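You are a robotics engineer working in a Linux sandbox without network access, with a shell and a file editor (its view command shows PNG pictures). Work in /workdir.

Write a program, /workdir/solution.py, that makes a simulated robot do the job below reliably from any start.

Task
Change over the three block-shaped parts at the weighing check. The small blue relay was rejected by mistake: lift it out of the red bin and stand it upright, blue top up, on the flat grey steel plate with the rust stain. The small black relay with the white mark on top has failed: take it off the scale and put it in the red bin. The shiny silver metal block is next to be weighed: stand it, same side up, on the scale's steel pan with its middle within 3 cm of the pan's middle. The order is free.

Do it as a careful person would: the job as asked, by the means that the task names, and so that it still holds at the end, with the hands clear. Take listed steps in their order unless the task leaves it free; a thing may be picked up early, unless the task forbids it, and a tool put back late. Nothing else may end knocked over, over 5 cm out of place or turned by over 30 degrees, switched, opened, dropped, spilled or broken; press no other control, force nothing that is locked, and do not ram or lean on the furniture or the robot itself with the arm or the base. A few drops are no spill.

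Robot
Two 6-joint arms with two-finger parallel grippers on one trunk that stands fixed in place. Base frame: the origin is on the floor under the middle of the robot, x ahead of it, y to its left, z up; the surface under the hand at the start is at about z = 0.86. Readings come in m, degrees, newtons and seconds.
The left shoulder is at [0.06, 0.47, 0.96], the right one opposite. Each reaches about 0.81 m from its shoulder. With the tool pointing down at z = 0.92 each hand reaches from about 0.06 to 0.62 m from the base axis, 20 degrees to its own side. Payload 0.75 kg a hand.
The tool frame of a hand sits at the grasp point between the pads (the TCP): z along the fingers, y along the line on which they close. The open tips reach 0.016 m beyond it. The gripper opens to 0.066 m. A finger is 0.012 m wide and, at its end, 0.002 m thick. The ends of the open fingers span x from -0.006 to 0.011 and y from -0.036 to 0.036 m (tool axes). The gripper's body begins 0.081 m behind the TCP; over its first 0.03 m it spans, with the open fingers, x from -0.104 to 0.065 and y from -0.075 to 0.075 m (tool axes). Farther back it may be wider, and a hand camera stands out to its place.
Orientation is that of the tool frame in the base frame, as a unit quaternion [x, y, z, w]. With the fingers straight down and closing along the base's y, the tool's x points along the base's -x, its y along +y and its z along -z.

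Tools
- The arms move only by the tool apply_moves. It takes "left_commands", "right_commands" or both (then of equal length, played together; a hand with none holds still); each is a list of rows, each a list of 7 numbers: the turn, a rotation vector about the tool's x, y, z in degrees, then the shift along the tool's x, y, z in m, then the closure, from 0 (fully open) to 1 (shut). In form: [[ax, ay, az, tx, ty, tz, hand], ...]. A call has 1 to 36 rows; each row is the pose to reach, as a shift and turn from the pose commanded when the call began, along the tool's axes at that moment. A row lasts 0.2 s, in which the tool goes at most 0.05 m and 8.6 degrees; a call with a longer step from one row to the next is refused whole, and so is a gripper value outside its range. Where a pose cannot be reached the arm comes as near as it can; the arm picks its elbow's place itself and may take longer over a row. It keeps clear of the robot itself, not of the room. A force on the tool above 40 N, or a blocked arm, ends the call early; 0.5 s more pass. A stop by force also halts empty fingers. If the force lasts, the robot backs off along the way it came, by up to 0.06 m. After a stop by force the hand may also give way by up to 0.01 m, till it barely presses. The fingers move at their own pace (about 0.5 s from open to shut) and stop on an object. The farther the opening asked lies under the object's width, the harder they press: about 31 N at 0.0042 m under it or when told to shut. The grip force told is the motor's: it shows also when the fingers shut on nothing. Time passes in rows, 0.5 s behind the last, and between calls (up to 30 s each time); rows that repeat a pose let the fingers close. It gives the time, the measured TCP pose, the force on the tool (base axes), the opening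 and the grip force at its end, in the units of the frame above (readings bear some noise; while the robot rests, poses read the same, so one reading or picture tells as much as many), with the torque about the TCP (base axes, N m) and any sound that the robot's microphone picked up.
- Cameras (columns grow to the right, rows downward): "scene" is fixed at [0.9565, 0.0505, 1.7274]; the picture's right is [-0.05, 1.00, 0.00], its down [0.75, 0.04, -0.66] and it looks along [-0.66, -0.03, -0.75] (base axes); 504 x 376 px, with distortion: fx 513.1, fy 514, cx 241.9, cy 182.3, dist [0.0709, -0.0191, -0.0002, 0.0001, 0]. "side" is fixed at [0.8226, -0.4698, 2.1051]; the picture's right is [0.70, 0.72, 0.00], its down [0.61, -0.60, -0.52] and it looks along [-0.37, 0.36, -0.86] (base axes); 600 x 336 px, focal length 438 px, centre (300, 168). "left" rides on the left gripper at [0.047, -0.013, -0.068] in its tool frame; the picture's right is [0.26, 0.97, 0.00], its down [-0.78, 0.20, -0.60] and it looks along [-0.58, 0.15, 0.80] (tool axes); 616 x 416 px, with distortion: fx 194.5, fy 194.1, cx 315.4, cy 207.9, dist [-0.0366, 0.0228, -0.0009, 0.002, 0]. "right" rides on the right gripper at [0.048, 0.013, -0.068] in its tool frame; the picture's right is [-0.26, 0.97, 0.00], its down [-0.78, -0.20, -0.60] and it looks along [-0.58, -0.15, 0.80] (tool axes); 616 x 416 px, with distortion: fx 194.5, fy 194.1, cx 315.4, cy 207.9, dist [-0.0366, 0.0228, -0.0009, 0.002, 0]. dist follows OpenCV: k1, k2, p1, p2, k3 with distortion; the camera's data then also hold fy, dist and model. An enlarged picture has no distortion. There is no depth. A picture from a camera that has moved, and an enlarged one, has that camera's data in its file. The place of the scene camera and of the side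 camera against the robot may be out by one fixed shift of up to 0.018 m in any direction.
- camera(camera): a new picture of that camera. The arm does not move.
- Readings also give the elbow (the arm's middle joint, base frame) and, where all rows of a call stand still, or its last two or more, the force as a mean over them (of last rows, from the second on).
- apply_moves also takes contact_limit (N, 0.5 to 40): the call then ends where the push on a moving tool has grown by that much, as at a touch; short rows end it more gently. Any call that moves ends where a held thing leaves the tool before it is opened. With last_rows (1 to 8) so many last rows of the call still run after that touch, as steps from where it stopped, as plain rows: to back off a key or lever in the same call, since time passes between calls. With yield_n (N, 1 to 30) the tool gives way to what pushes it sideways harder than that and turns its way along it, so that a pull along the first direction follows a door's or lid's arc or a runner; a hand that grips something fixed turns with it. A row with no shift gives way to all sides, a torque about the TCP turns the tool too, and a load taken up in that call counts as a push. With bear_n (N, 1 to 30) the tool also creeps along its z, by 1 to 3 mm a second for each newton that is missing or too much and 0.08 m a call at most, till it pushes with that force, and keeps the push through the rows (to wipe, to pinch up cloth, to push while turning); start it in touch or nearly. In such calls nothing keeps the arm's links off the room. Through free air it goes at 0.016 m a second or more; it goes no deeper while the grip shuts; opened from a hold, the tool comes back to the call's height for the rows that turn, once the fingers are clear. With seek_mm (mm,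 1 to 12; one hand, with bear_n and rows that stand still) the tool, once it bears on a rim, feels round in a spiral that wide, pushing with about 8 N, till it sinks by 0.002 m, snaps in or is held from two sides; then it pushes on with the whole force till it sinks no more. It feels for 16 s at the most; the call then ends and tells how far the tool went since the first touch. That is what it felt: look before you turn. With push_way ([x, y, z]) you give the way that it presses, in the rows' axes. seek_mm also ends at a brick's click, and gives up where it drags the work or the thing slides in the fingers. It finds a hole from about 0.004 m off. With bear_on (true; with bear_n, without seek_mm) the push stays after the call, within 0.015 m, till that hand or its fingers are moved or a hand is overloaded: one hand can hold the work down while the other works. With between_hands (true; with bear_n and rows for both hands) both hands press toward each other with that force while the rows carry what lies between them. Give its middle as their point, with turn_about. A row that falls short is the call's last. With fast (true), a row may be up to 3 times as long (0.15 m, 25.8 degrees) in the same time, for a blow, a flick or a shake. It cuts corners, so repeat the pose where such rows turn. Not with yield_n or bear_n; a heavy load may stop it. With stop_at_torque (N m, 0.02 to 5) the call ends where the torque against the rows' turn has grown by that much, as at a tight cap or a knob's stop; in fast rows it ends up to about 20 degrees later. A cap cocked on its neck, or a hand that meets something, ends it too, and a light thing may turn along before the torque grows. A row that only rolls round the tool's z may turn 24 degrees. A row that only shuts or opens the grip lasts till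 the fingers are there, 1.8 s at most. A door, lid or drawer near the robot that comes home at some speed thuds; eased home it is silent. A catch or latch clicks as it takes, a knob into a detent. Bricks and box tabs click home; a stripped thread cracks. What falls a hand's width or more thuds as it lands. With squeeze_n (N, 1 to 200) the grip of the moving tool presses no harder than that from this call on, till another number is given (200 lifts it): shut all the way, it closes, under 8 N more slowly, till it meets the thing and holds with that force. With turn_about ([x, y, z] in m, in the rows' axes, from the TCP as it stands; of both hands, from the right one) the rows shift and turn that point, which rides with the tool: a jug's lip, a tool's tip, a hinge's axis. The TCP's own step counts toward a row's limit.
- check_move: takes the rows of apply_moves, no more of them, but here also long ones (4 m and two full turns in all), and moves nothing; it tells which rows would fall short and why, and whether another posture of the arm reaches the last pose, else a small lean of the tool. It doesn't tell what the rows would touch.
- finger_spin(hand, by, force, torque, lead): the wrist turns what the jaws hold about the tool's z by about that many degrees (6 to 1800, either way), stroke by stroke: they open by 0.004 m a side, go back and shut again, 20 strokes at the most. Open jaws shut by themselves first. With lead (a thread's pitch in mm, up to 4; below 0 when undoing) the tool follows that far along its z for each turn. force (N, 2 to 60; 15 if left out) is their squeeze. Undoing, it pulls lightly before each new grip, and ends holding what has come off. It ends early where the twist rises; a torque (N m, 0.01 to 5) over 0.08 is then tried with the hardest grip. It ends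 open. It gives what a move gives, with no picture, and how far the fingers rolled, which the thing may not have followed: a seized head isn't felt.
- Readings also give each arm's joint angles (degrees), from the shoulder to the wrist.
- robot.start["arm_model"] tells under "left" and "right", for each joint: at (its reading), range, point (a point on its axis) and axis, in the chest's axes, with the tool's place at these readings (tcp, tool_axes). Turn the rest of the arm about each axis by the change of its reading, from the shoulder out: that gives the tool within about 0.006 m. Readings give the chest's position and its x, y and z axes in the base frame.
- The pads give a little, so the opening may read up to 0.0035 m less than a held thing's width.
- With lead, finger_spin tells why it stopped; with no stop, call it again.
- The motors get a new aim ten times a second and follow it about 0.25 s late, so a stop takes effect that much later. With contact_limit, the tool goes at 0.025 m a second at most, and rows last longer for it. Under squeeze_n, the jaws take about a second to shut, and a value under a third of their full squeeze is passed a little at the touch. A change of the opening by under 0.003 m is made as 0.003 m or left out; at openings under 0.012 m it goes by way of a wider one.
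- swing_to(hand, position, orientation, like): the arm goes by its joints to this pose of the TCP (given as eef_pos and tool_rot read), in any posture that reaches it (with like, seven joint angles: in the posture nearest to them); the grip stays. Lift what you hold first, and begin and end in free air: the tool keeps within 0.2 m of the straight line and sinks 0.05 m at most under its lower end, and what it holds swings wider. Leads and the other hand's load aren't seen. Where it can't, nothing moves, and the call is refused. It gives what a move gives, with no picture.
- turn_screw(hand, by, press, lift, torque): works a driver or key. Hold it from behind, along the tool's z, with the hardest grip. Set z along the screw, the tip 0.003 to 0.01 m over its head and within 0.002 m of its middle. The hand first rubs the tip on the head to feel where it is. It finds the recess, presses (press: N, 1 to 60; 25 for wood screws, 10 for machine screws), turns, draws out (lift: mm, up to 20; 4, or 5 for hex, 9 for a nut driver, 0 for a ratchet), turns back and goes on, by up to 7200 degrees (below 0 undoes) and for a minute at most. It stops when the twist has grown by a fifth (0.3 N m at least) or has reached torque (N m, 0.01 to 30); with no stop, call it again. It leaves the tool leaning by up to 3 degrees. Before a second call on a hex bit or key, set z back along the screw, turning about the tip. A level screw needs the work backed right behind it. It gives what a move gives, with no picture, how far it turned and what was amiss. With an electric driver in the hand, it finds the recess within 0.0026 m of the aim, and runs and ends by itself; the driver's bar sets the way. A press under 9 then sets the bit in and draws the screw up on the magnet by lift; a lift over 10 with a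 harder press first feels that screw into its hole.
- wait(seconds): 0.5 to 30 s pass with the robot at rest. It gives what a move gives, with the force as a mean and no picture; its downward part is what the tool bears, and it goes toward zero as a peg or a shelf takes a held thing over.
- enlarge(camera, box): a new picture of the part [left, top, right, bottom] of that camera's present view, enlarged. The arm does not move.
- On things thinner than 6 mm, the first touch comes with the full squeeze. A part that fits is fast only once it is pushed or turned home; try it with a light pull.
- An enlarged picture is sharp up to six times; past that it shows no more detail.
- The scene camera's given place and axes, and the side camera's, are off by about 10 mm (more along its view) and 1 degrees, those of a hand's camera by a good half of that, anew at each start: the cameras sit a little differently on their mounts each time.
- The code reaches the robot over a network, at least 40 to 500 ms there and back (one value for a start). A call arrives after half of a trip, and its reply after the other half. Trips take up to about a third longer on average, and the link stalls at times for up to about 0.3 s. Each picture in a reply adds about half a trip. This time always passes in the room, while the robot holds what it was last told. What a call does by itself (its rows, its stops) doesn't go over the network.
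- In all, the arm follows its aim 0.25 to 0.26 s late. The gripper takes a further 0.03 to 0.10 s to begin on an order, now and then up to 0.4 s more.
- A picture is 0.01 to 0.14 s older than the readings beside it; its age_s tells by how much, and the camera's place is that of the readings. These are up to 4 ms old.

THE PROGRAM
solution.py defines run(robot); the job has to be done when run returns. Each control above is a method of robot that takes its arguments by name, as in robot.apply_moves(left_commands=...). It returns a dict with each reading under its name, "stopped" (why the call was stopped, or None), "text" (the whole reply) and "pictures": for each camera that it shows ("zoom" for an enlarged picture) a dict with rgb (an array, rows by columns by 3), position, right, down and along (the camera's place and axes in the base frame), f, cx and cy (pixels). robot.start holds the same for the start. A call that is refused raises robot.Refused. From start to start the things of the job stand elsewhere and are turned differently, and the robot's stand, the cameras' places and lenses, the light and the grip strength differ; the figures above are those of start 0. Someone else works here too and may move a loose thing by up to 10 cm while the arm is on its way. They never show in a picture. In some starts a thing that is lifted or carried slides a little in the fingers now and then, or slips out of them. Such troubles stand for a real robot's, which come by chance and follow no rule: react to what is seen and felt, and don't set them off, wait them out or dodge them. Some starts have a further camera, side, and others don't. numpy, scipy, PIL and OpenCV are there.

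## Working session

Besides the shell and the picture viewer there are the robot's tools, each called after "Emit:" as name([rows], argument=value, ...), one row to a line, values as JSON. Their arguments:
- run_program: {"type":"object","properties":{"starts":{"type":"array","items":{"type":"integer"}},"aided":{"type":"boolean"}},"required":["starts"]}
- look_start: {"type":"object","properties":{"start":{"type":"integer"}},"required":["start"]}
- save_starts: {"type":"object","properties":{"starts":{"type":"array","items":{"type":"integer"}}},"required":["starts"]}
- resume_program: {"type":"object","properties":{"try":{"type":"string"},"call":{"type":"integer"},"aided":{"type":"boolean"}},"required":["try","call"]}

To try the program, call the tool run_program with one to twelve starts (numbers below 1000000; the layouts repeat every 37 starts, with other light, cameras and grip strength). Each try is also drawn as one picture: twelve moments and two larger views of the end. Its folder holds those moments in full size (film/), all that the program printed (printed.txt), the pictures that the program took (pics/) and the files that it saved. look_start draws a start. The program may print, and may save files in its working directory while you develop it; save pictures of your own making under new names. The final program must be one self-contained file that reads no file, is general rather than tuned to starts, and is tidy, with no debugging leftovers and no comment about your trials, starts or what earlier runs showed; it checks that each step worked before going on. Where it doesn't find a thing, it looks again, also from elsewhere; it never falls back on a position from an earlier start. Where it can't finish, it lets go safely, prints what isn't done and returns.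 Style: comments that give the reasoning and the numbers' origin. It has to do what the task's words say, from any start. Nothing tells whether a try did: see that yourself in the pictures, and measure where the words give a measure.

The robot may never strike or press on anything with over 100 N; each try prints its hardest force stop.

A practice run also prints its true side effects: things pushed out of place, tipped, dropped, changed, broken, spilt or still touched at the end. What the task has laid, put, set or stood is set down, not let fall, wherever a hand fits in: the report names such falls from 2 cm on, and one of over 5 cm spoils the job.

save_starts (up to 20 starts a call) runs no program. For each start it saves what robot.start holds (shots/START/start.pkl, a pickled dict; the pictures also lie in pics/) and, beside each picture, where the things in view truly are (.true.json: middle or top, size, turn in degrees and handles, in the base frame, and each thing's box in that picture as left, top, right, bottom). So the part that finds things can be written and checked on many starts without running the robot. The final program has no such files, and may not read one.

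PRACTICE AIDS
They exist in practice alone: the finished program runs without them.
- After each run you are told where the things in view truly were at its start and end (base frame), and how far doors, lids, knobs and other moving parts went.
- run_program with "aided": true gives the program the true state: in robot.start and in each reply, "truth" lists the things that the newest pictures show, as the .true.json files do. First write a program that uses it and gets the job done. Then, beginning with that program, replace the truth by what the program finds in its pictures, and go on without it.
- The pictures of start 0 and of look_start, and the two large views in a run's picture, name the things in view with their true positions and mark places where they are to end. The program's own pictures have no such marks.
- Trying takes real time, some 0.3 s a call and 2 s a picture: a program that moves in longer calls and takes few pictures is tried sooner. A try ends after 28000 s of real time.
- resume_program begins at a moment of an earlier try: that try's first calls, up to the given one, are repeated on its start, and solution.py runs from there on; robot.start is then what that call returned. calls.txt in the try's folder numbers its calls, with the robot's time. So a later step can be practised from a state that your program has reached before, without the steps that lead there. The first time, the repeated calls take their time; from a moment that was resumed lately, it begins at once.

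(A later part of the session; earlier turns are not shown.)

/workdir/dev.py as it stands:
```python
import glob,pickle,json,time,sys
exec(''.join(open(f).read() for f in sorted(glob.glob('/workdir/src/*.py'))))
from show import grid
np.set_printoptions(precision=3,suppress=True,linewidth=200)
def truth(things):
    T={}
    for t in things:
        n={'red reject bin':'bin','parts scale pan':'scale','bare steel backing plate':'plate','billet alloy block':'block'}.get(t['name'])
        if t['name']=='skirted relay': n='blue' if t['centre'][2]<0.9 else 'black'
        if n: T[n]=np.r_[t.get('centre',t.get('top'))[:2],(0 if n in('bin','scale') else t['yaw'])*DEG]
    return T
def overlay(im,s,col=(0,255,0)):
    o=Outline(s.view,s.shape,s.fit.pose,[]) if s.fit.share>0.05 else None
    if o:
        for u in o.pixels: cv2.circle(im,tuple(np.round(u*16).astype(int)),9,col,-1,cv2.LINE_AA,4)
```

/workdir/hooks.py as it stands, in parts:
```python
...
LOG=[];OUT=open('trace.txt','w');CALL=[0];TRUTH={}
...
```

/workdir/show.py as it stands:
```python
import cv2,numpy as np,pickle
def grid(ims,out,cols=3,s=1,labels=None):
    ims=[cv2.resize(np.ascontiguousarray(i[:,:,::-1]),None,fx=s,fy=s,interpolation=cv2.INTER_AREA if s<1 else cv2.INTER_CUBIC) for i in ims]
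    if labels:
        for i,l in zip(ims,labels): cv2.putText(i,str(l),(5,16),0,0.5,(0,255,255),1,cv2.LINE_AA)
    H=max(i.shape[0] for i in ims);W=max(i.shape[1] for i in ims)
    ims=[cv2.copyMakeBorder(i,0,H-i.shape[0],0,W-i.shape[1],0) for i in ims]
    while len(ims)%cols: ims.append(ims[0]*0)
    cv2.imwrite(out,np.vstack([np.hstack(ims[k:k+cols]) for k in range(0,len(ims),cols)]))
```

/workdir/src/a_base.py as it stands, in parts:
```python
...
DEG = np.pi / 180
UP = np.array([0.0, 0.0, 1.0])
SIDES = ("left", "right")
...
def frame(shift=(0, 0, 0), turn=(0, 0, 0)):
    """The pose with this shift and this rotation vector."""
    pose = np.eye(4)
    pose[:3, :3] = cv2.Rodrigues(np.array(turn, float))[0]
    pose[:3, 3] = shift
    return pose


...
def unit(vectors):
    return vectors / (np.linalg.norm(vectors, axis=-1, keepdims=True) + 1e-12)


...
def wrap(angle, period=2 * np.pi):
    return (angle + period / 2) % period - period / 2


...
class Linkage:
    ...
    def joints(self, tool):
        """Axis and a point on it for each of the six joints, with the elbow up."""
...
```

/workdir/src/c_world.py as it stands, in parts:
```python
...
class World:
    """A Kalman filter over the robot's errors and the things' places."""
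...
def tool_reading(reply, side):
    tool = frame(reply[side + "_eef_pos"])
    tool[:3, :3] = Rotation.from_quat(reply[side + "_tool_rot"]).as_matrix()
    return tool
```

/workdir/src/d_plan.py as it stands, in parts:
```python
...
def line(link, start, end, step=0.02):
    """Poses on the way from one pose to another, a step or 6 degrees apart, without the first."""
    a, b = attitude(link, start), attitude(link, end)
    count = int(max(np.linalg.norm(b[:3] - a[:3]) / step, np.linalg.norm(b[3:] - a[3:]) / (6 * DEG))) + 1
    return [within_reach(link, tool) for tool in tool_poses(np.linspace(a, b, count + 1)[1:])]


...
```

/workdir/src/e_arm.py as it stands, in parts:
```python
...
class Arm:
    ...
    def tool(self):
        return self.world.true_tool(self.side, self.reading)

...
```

View /workdir/runs/006_start0/film.png

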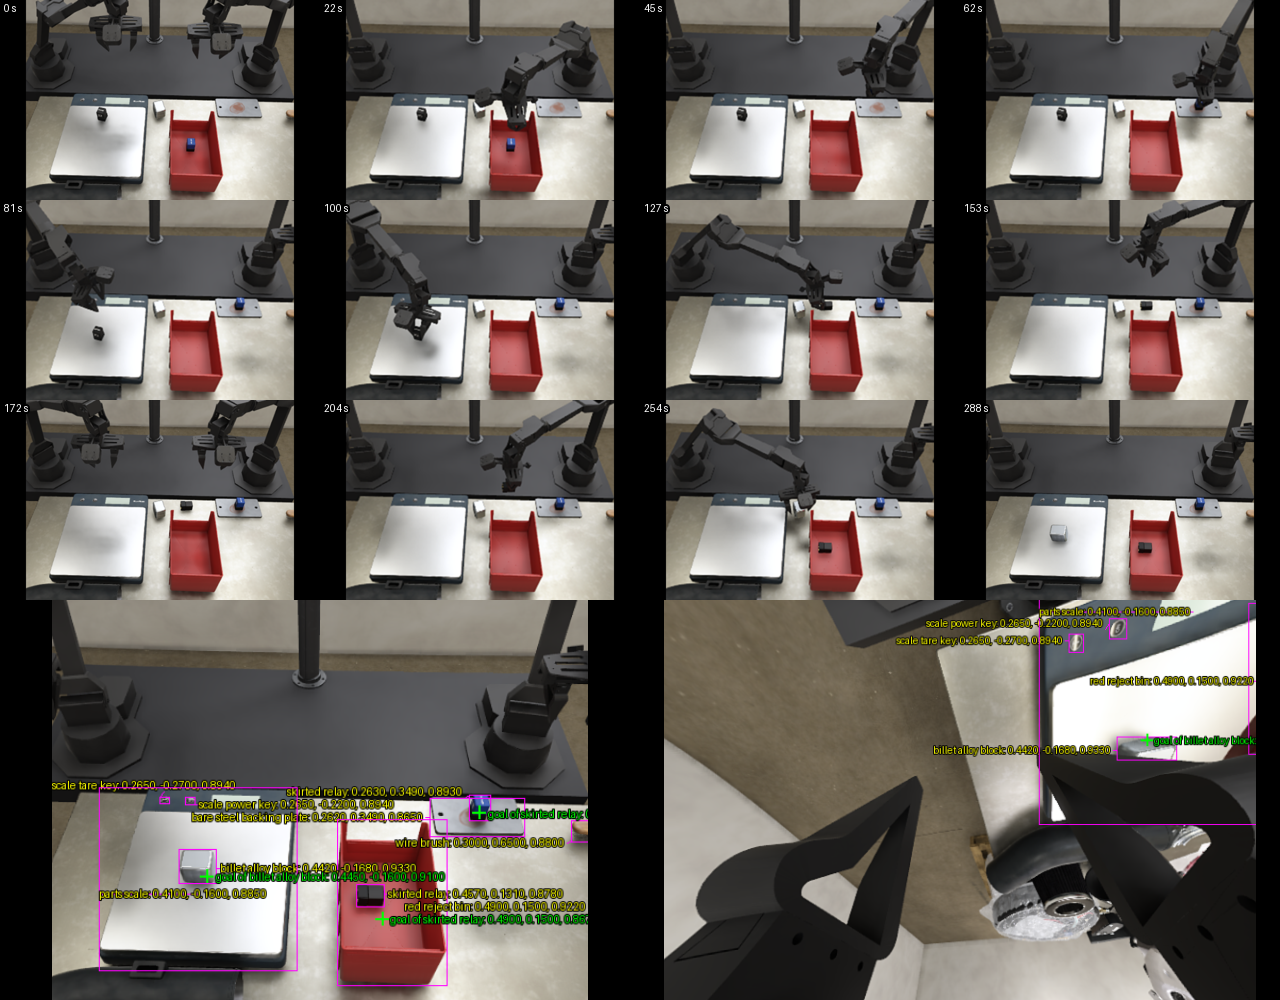

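```bash
cd /workdir && cat > ov.py <<'E'
import sys,pickle,cv2,numpy as np,glob
from show import grid
# ov.py RUN call call ... [c = crop round the fingers]
run=glob.glob(f'runs/{sys.argv[1]}*')[0];S,LOG,OV=pickle.load(open(run+'/log.pkl','rb'))
crop='c' in sys.argv;calls=[int(a) for a in sys.argv[2:] if a.isdigit()];ims=[];lab=[]
for c in calls:
    got=[cv2.imdecode(j,1) for k,j in OV if k==c] or [cv2.imdecode(p['rgb'],1) for l in LOG if l[0]==c for p in l[4].values()]
    for im in got:
        if crop and im.shape[1]==616: im=cv2.resize(im[10:270,170:470],None,fx=1.4,fy=1.4,interpolation=cv2.INTER_CUBIC)
        ims.append(im);lab.append(c)
grid(ims,'v/a.png',min(len(ims),4 if crop else 3),1 if crop or len(ims)<3 else 0.85,lab)
E
python3 ov.py 006_start0 67 78 91 101 170 176 190 200 c
```

```text
(no output)
```

View /workdir/v/a.png

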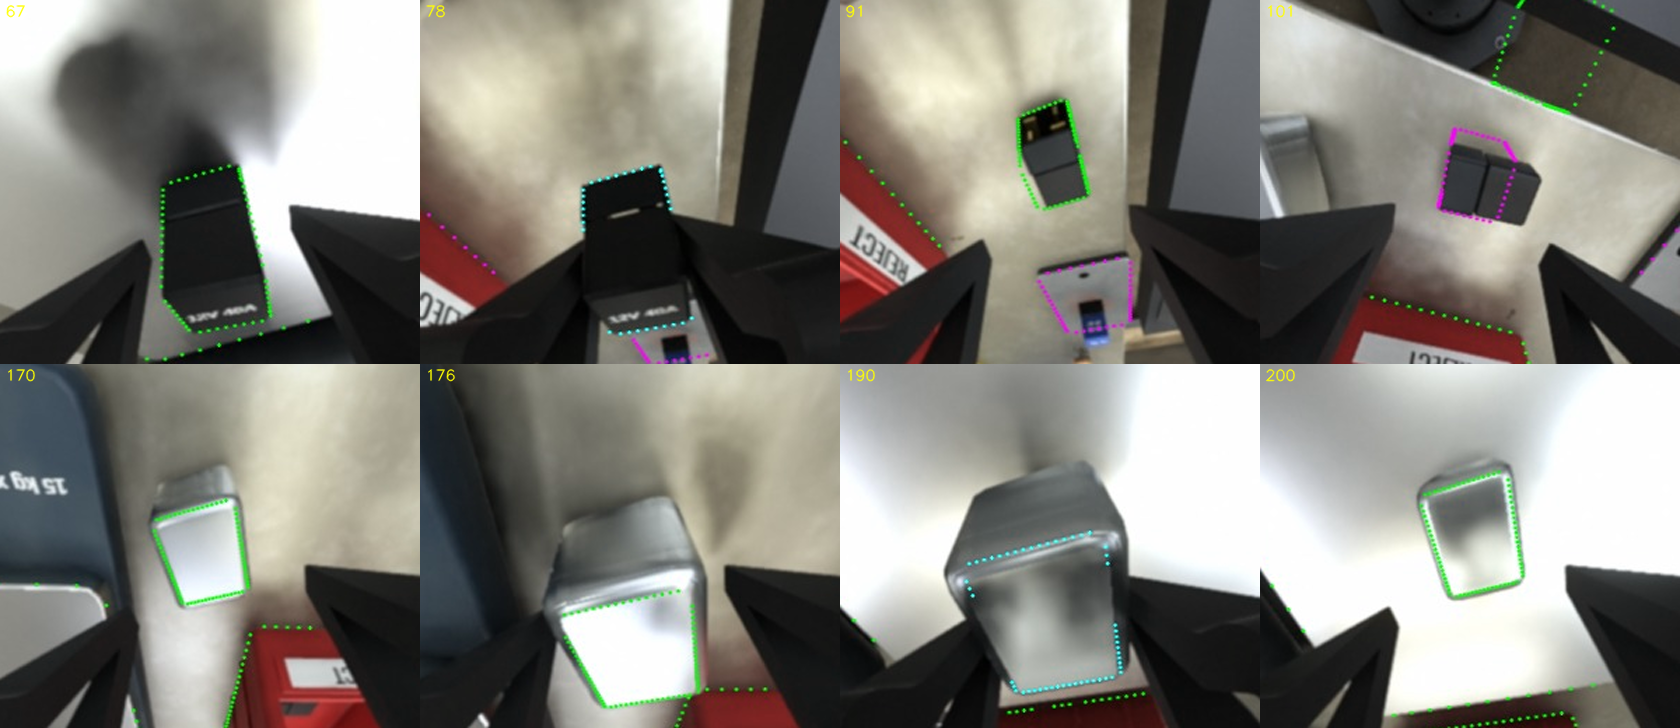

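```bash
cd /workdir && cat > mv.py <<'E'
from dev import *
run=glob.glob(f'runs/{sys.argv[1]}*')[0];S,LOG,OV=pickle.load(open(run+'/log.pkl','rb'))
a,b=int(sys.argv[2]),int(sys.argv[3]);np.set_printoptions(precision=1)
last={s:tool_reading(S,s) for s in SIDES}
for c,n,k,r,p in LOG:
    if n!='apply_moves': continue
    s='left' if 'left_commands' in k else 'right';row=np.array(k[s+'_commands'][-1]);t=tool_reading(r,s)
    if a<=c<=b: print(c,s[0],len(k[s+'_commands']),'cmd',last[s][:3,:3]@row[3:6]*1000,'got',(t-last[s])[:3,3]*1000,'at',t[:3,3]*1000,'F',np.array(r[s+'_wrist_force']),'w%.1f'%(r[s+'_width']*1000),'t%.1f'%r['time_s'],[x for x in k if 'comm' not in x])
    last[s]=t
E
python3 mv.py 006_start0 68 90 | tr -s ' '
```

```text
68 r 2 cmd [ 0. -0. -0.] got [ 0.1 -0.2 -0.7] at [ 446.9 -169.8 936.6] F [-1.2 0.9 6.5] w27.0 t99.8 []
69 r 3 cmd [ 0.1 -0.5 30. ] got [-1.2 -2.4 12.2] at [ 445.7 -172.2 948.8] F [-4.3 -3.3 -7.9] w27.0 t102.1 []
70 r 1 cmd [ 1.8 2.5 17.8] got [ 1.7 1.9 12.2] at [ 447.4 -170.3 961. ] F [ 0.4 0.6 -8.6] w27.0 t103.1 []
71 r 1 cmd [-0.1 0.4 5.6] got [ 0.3 -0.1 5.6] at [ 447.7 -170.4 966.6] F [ 0.5 -0.9 -9.6] w27.0 t104.1 []
72 r 6 cmd [-45.8 74. -0.7] got [-44.2 71.8 20.1] at [403.5 -98.6 986.7] F [-11.1 -15.6 -5.5] w27.0 t106.2 []
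73 r 6 cmd [-46.8 76.2 -20.6] got [-47.8 75. -21.6] at [355.7 -23.6 965.1] F [-10.8 -19.1 -4.9] w27.0 t108.3 []
74 r 6 cmd [-44.1 75.1 0. ] got [-44.6 75.7 0.4] at [311.1 52.1 965.5] F [-10. -23.1 -6.2] w27.0 t110.3 []
75 r 6 cmd [-44.8 73.6 -0.5] got [-44.1 73.1 -2.6] at [267. 125.2 962.9] F [-10. -27.2 -6.7] w27.0 t112.4 []
76 r 3 cmd [ -0.9 -0.4 -25.2] got [ -0.6 1.7 -20.1] at [266.4 126.9 942.8] F [2.5 5.6 5.6] w27.0 t113.8 []
77 r 2 cmd [ -0.8 -1.9 -21.9] got [ -0.9 -1.1 -21. ] at [265.5 125.8 921.8] F [1.6 4.9 5.6] w27.0 t115.0 []
79 r 3 cmd [ -0.2 -1.4 -25. ] got [ -1.1 -2.2 -34.3] at [264.4 123.6 887.5] F [ 6.1 13.1 3.1] w27.0 t117.0 []
80 r 1 cmd [0.7 0.8 9.3] got [-1.6 0.6 -2.6] at [262.8 124.2 884.9] F [ 7. 18.4 -0.2] w27.0 t118.0 []
81 r 1 cmd [ 2.4 0.4 11.9] got [-0.5 -1.5 0.6] at [262.3 122.7 885.5] F [ 5.4 14.6 -4.4] w27.0 t119.1 []
82 r 1 cmd [ 3. 2.1 11.2] got [1.8 1.8 9.5] at [264.1 124.5 895. ] F [-0.3 0.4 -9.2] w27.0 t120.1 []
83 r 1 cmd [ 1.1 -0.1 1.8] got [ 3. -0.1 4.4] at [267.1 124.4 899.4] F [-1.3 -1. -9.3] w27.0 t121.1 []
84 r 1 cmd [-2. -0.2 -2.5] got [0.6 1. 1.6] at [267.7 125.4 901. ] F [12.2 27.4 -1. ] w27.0 t122.2 []
85 r 1 cmd [-2.6 -1.3 -4.1] got [-2.1 -1.9 -4.4] at [265.6 123.5 896.6] F [10.4 31.1 0.2] w27.0 t123.2 []
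86 r 1 cmd [-0.6 0.5 -5.8] got [-0.6 1.4 -0.3] at [265. 124.9 896.3] F [ 9.6 21.3 1.2] w27.0 t124.2 []
87 r 1 cmd [ 0. -0.9 -8.4] got [ 0.1 0.1 -1.3] at [265.1 125. 895. ] F [ 7.8 18.1 2.4] w27.0 t125.3 []
88 r 2 cmd [-0. 0. -0.] got [-0.6 0. 0.2] at [264.5 125. 895.2] F [ 2.8 7.8 -0.3] w54.9 t126.7 []
89 r 3 cmd [ 0.3 0.9 39. ] got [-0.8 -0.3 27.2] at [263.7 124.7 922.4] F [-2. -7.1 -7.6] w54.9 t128.1 []
90 r 2 cmd [ 1.6 1.9 37.8] got [ 2.8 0.5 34.8] at [266.5 125.2 957.2] F [-0.6 -3. -7.8] w54.9 t129.3 []
```

```bash
cd /workdir && cat > fr.py <<'E'
from dev import *
def ik(link,tool):
    (up,across,_,fore,hinge,fing),(sh,_,el,wr,_,_)=link.joints(tool)
    out=np.cross(across,UP);u=unit(el-sh)
    sg=lambda a,b,ax:np.arctan2(np.cross(a,b)@ax,a@b)
    return np.array([np.arctan2(out[1],out[0]),sg(out,u,across),sg(u,fore,across),sg(across,hinge,fore),sg(fore,fing,hinge),sg(hinge,tool[:3,1],fing)])
if __name__=='__main__':
    run=glob.glob(f'runs/{sys.argv[1]}*')[0];S,LOG,OV=pickle.load(open(run+'/log.pkl','rb'));W=World(S)
    cmd={s:tool_reading(S,s) for s in SIDES};q={s:ik(W.links[s],cmd[s]) for s in SIDES};D={s:[] for s in SIDES}
    for c,n,k,r,p in LOG:
        if n!='apply_moves': continue
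        s='left' if 'left_commands' in k else 'right';row=np.array(k[s+'_commands'][-1]);cmd[s]=cmd[s]@frame(row[3:6],row[:3]*DEG)
        qn=ik(W.links[s],tool_reading(r,s));D[s].append(np.r_[c,wrap(qn-q[s])/DEG,wrap(ik(W.links[s],cmd[s])-qn)/DEG]);q[s]=qn
        if c in(20,70): print(qn/DEG,r[s+'_joint angles'])
    im=np.full((520,1560,3),255,np.uint8)
    for a,s in enumerate(SIDES):
        d=np.array(D[s])
        for j in range(6):
            ox,oy=260*j+130,260*a+130;cv2.line(im,(ox-125,oy),(ox+125,oy),(150,150,150));cv2.line(im,(ox,oy-125),(ox,oy+125),(150,150,150))
            for g in range(-3,4): cv2.line(im,(ox-4,oy-35*g),(ox+4,oy-35*g),(0,0,0))
            for row in d: cv2.circle(im,(int(ox+120*np.tanh(row[1+j]/4)),int(oy-35*row[7+j])),2,(200,0,0) if row[0]<180 else (0,0,200),-1)
    cv2.imwrite('v/a.png',im)
E
python3 fr.py 006_start0
```

```text
[-41.384 -43.592  55.303   4.334  80.067  49.18 ] [41.4, 35.2, 0.0, 66.5, -4.4, 80.1, -49.1]
[ 45.165 -58.294  72.342 -20.269  66.953  68.894] [45.2, 20.5, 0.0, 83.6, -20.3, 67.0, 68.9]
```

View /workdir/v/a.png

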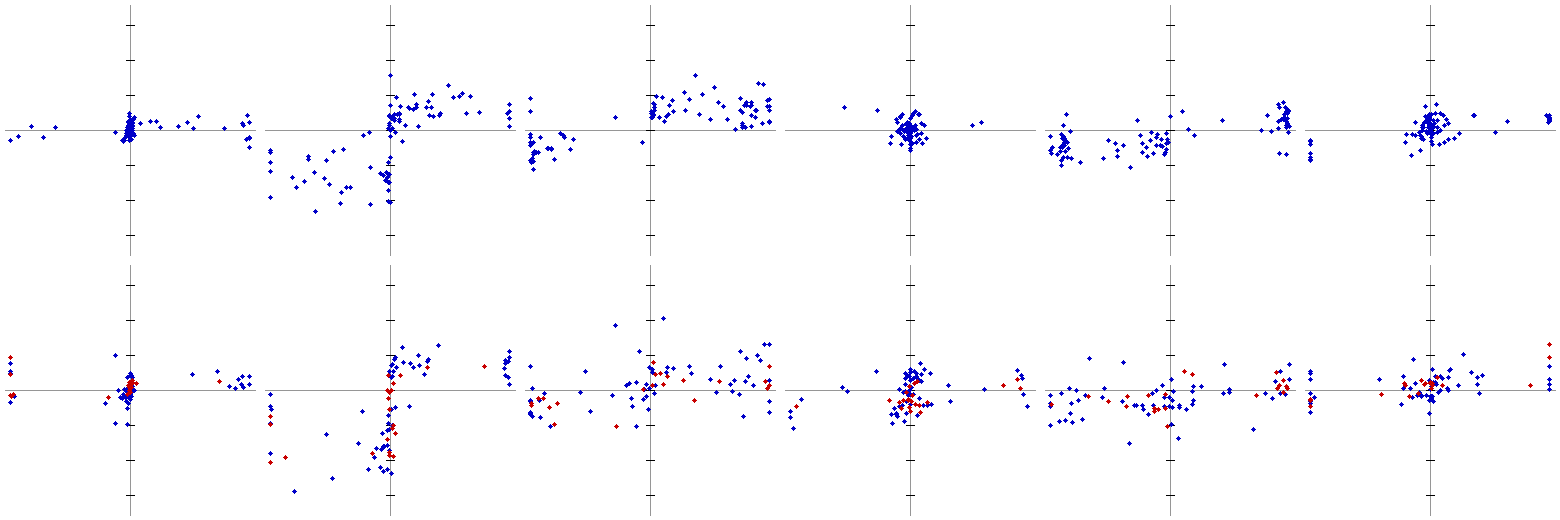

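```bash
cd /workdir && cat > solution.py <<'E'
import numpy as np
from scipy.spatial.transform import Rotation as Ro
def run(robot):
    r=robot.wait(seconds=0.5)
    s='left' if r['left_grasp_force']>5 else 'right'
    def show(t,r): print(t,r['time_s'],r[s+'_eef_pos'],r[s+'_wrist_force'],r[s+'_width'],r['stopped'],[l for l in r['text'].split('\n') if ':' not in l][:3])
    show('start',r)
    R=Ro.from_quat(r[s+'_tool_rot']).as_matrix();down=(-R[2]).tolist()
    r=robot.apply_moves(**{s+'_commands':[[0,0,0]+[d*0.02 for d in down]+[1]]});show('near',r)
    for n in (2,5,5):
        r=robot.apply_moves(**{s+'_commands':[[0]*6+[1]]*n},bear_n=2,push_way=down);show('bear%d'%n,r)
    r=robot.apply_moves(**{s+'_commands':[[0]*6+[1]]});show('hold',r)
    r=robot.apply_moves(**{s+'_commands':[[0]*6+[0.0]]*2});show('open',r)
    r=robot.apply_moves(**{s+'_commands':[[0,0,0]+[-d*0.02*k for d in down]+[0] for k in (1,2,3,4)]});show('up',r)
E
head -5 runs/006_start0/calls.txt; sed -n '36,38p;77,79p' runs/006_start0/calls.txt | cut -c1-100
```

```text
1 1.1 s apply_moves
2 2.5 s apply_moves
3 3.6 s apply_moves
4 3.9 s camera
5 4.4 s camera
36 53.4 s apply_moves
37 53.7 s camera
38 55.4 s apply_moves
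77 115.0 s apply_moves
78 115.3 s camera
79 117.0 s apply_moves
```

Emit:
resume_program(try="006_start0", call=77, aided=true)

```text
start 0: the program ran to its end; ended at 127 s after 8 calls; force stops 0; side effects: none; picture: runs/007_start0/film.png
truly, at the start (base frame, m): skirted relay middle [0.45, 0.15, 0.887], turned -90.0 degrees; bare steel backing plate middle [0.262, 0.349, 0.865], turned -89.0 degrees; skirted relay middle [0.361, -0.171, 0.933], turned -13.0 degrees; red reject bin middle [0.49, 0.15, 0.922], turned -90.0 degrees; billet alloy block middle [0.293, 0.035, 0.883], turned -72.0 degrees; parts scale pan top [0.445, -0.16, 0.91], turned 180.0 degrees; scale power key middle [0.265, -0.22, 0.894], slid to -0.0 (shut 0.0, open 0.002); parts scale middle [0.41, -0.16, 0.885], turned 180.0 degrees; scale tare key middle [0.265, -0.27, 0.894], slid to -0.0 (shut 0.0, open 0.002)
truly, at the end (base frame, m): skirted relay middle [0.263, 0.349, 0.893], turned -90.0 degrees; bare steel backing plate middle [0.262, 0.349, 0.865], turned -89.0 degrees; skirted relay middle [0.265, 0.122, 0.883], turned 90.0 degrees; red reject bin middle [0.49, 0.15, 0.922], turned -90.0 degrees; billet alloy block middle [0.293, 0.035, 0.883], turned -72.0 degrees; parts scale pan top [0.445, -0.16, 0.91], turned 180.0 degrees; parts scale middle [0.41, -0.16, 0.885], turned 180.0 degrees; wire brush middle [0.3, 0.65, 0.88], turned -90.0 degrees; scale power key middle [0.265, -0.22, 0.894], slid to -0.0 (shut 0.0, open 0.002); sponge middle [0.535, 0.56, 0.876]; scale tare key middle [0.265, -0.27, 0.894], slid to -0.0 (shut 0.0, open 0.002); degreaser spray bottle trigger middle [0.535, 0.757, 1.085], turned to -0.0 degrees (shut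 0.0, open 20.0); degreaser spray bottle middle [0.535, 0.72, 0.995], turned -90.0 degrees
truly, parts that move: scale power key slides from 0 (shut) to 2 (open) mm: -0 at the start, -0 to -0 on the way, -0 at the end; scale tare key slides from 0 (shut) to 2 (open) mm: -0 at the start, -0 to -0 on the way, -0 at the end; degreaser spray bottle trigger turns from 0 (shut) to 20 (open) degrees: -0 at the start, -0 to -0 on the way, -0 at the end
start 116.3 [0.2654, 0.1257, 0.9209] [2.7, 3.0, 5.6] 0.027 None []
near 117.5 [0.2648, 0.1252, 0.9019] [0.8, -0.8, 5.3] 0.027 None []
bear2 118.7 [0.265, 0.1257, 0.8981] [2.3, 4.2, 6.1] 0.027 None []
bear5 120.5 [0.265, 0.1255, 0.8897] [2.3, 5.4, 6.0] 0.027 None []
bear5 122.3 [0.2652, 0.1269, 0.8851] [5.8, 14.2, 12.0] 0.027 None []
hold 123.3 [0.2652, 0.127, 0.8851] [5.4, 12.7, 11.3] 0.027 None []
open 125.6 [0.2651, 0.1271, 0.8852] [-2.5, -5.6, -1.0] 0.066 None []
up 127.2 [0.2623, 0.1247, 0.9471] [-8.0, -18.4, -7.1] 0.066 None []
```

Emit:
resume_program(try="006_start0", call=36, aided=true)

```text
start 0: the program ran to its end; ended at 65 s after 8 calls; force stops 0; side effects: none; picture: runs/008_start0/film.png
truly, at the start (base frame, m): skirted relay middle [0.45, 0.15, 0.887], turned -90.0 degrees; bare steel backing plate middle [0.262, 0.349, 0.865], turned -89.0 degrees; skirted relay middle [0.361, -0.171, 0.933], turned -13.0 degrees; red reject bin middle [0.49, 0.15, 0.922], turned -90.0 degrees; billet alloy block middle [0.293, 0.035, 0.883], turned -72.0 degrees; parts scale pan top [0.445, -0.16, 0.91], turned 180.0 degrees; scale power key middle [0.265, -0.22, 0.894], slid to -0.0 (shut 0.0, open 0.002); parts scale middle [0.41, -0.16, 0.885], turned 180.0 degrees; scale tare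 key middle [0.265, -0.27, 0.894], slid to -0.0 (shut 0.0, open 0.002)
truly, at the end (base frame, m): skirted relay middle [0.265, 0.347, 0.893], turned -90.0 degrees; bare steel backing plate middle [0.262, 0.349, 0.865], turned -89.0 degrees; skirted relay middle [0.361, -0.171, 0.933], turned -13.0 degrees; red reject bin middle [0.49, 0.15, 0.922], turned -90.0 degrees; billet alloy block middle [0.293, 0.035, 0.883], turned -72.0 degrees; parts scale pan top [0.445, -0.16, 0.91], turned 180.0 degrees; wire brush middle [0.3, 0.65, 0.88], turned -90.0 degrees; scale tare key middle [0.265, -0.27, 0.894], slid to -0.0 (shut 0.0, open 0.002); scale power key middle [0.265, -0.22, 0.894], slid to -0.0 (shut 0.0, open 0.002); sponge middle [0.535, 0.56, 0.876]; parts scale middle [0.41, -0.16, 0.885], turned 180.0 degrees
truly, parts that move: scale power key slides from 0 (shut) to 2 (open) mm: -0 at the start, -0 to -0 on the way, -0 at the end; scale tare key slides from 0 (shut) to 2 (open) mm: -0 at the start, -0 to -0 on the way, -0 at the end
start 54.7 [0.2657, 0.3441, 0.9314] [0.6, -0.3, 7.1] 0.027 None []
near 55.7 [0.2667, 0.3435, 0.9132] [0.8, -1.0, 7.0] 0.027 None []
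bear2 56.9 [0.267, 0.3432, 0.9115] [0.6, 0.3, 7.9] 0.027 None []
bear5 58.7 [0.2665, 0.3433, 0.9089] [1.0, -0.4, 7.3] 0.027 None []
bear5 60.5 [0.2668, 0.3434, 0.9066] [1.6, -0.3, 7.1] 0.027 None []
hold 61.5 [0.2666, 0.3435, 0.9064] [1.5, 0.1, 6.7] 0.027 None []
open 62.9 [0.2668, 0.3442, 0.9051] [-4.3, 4.1, -0.3] 0.066 None []
up 64.5 [0.2658, 0.3447, 0.9767] [1.9, -0.9, -9.1] 0.066 None []
```

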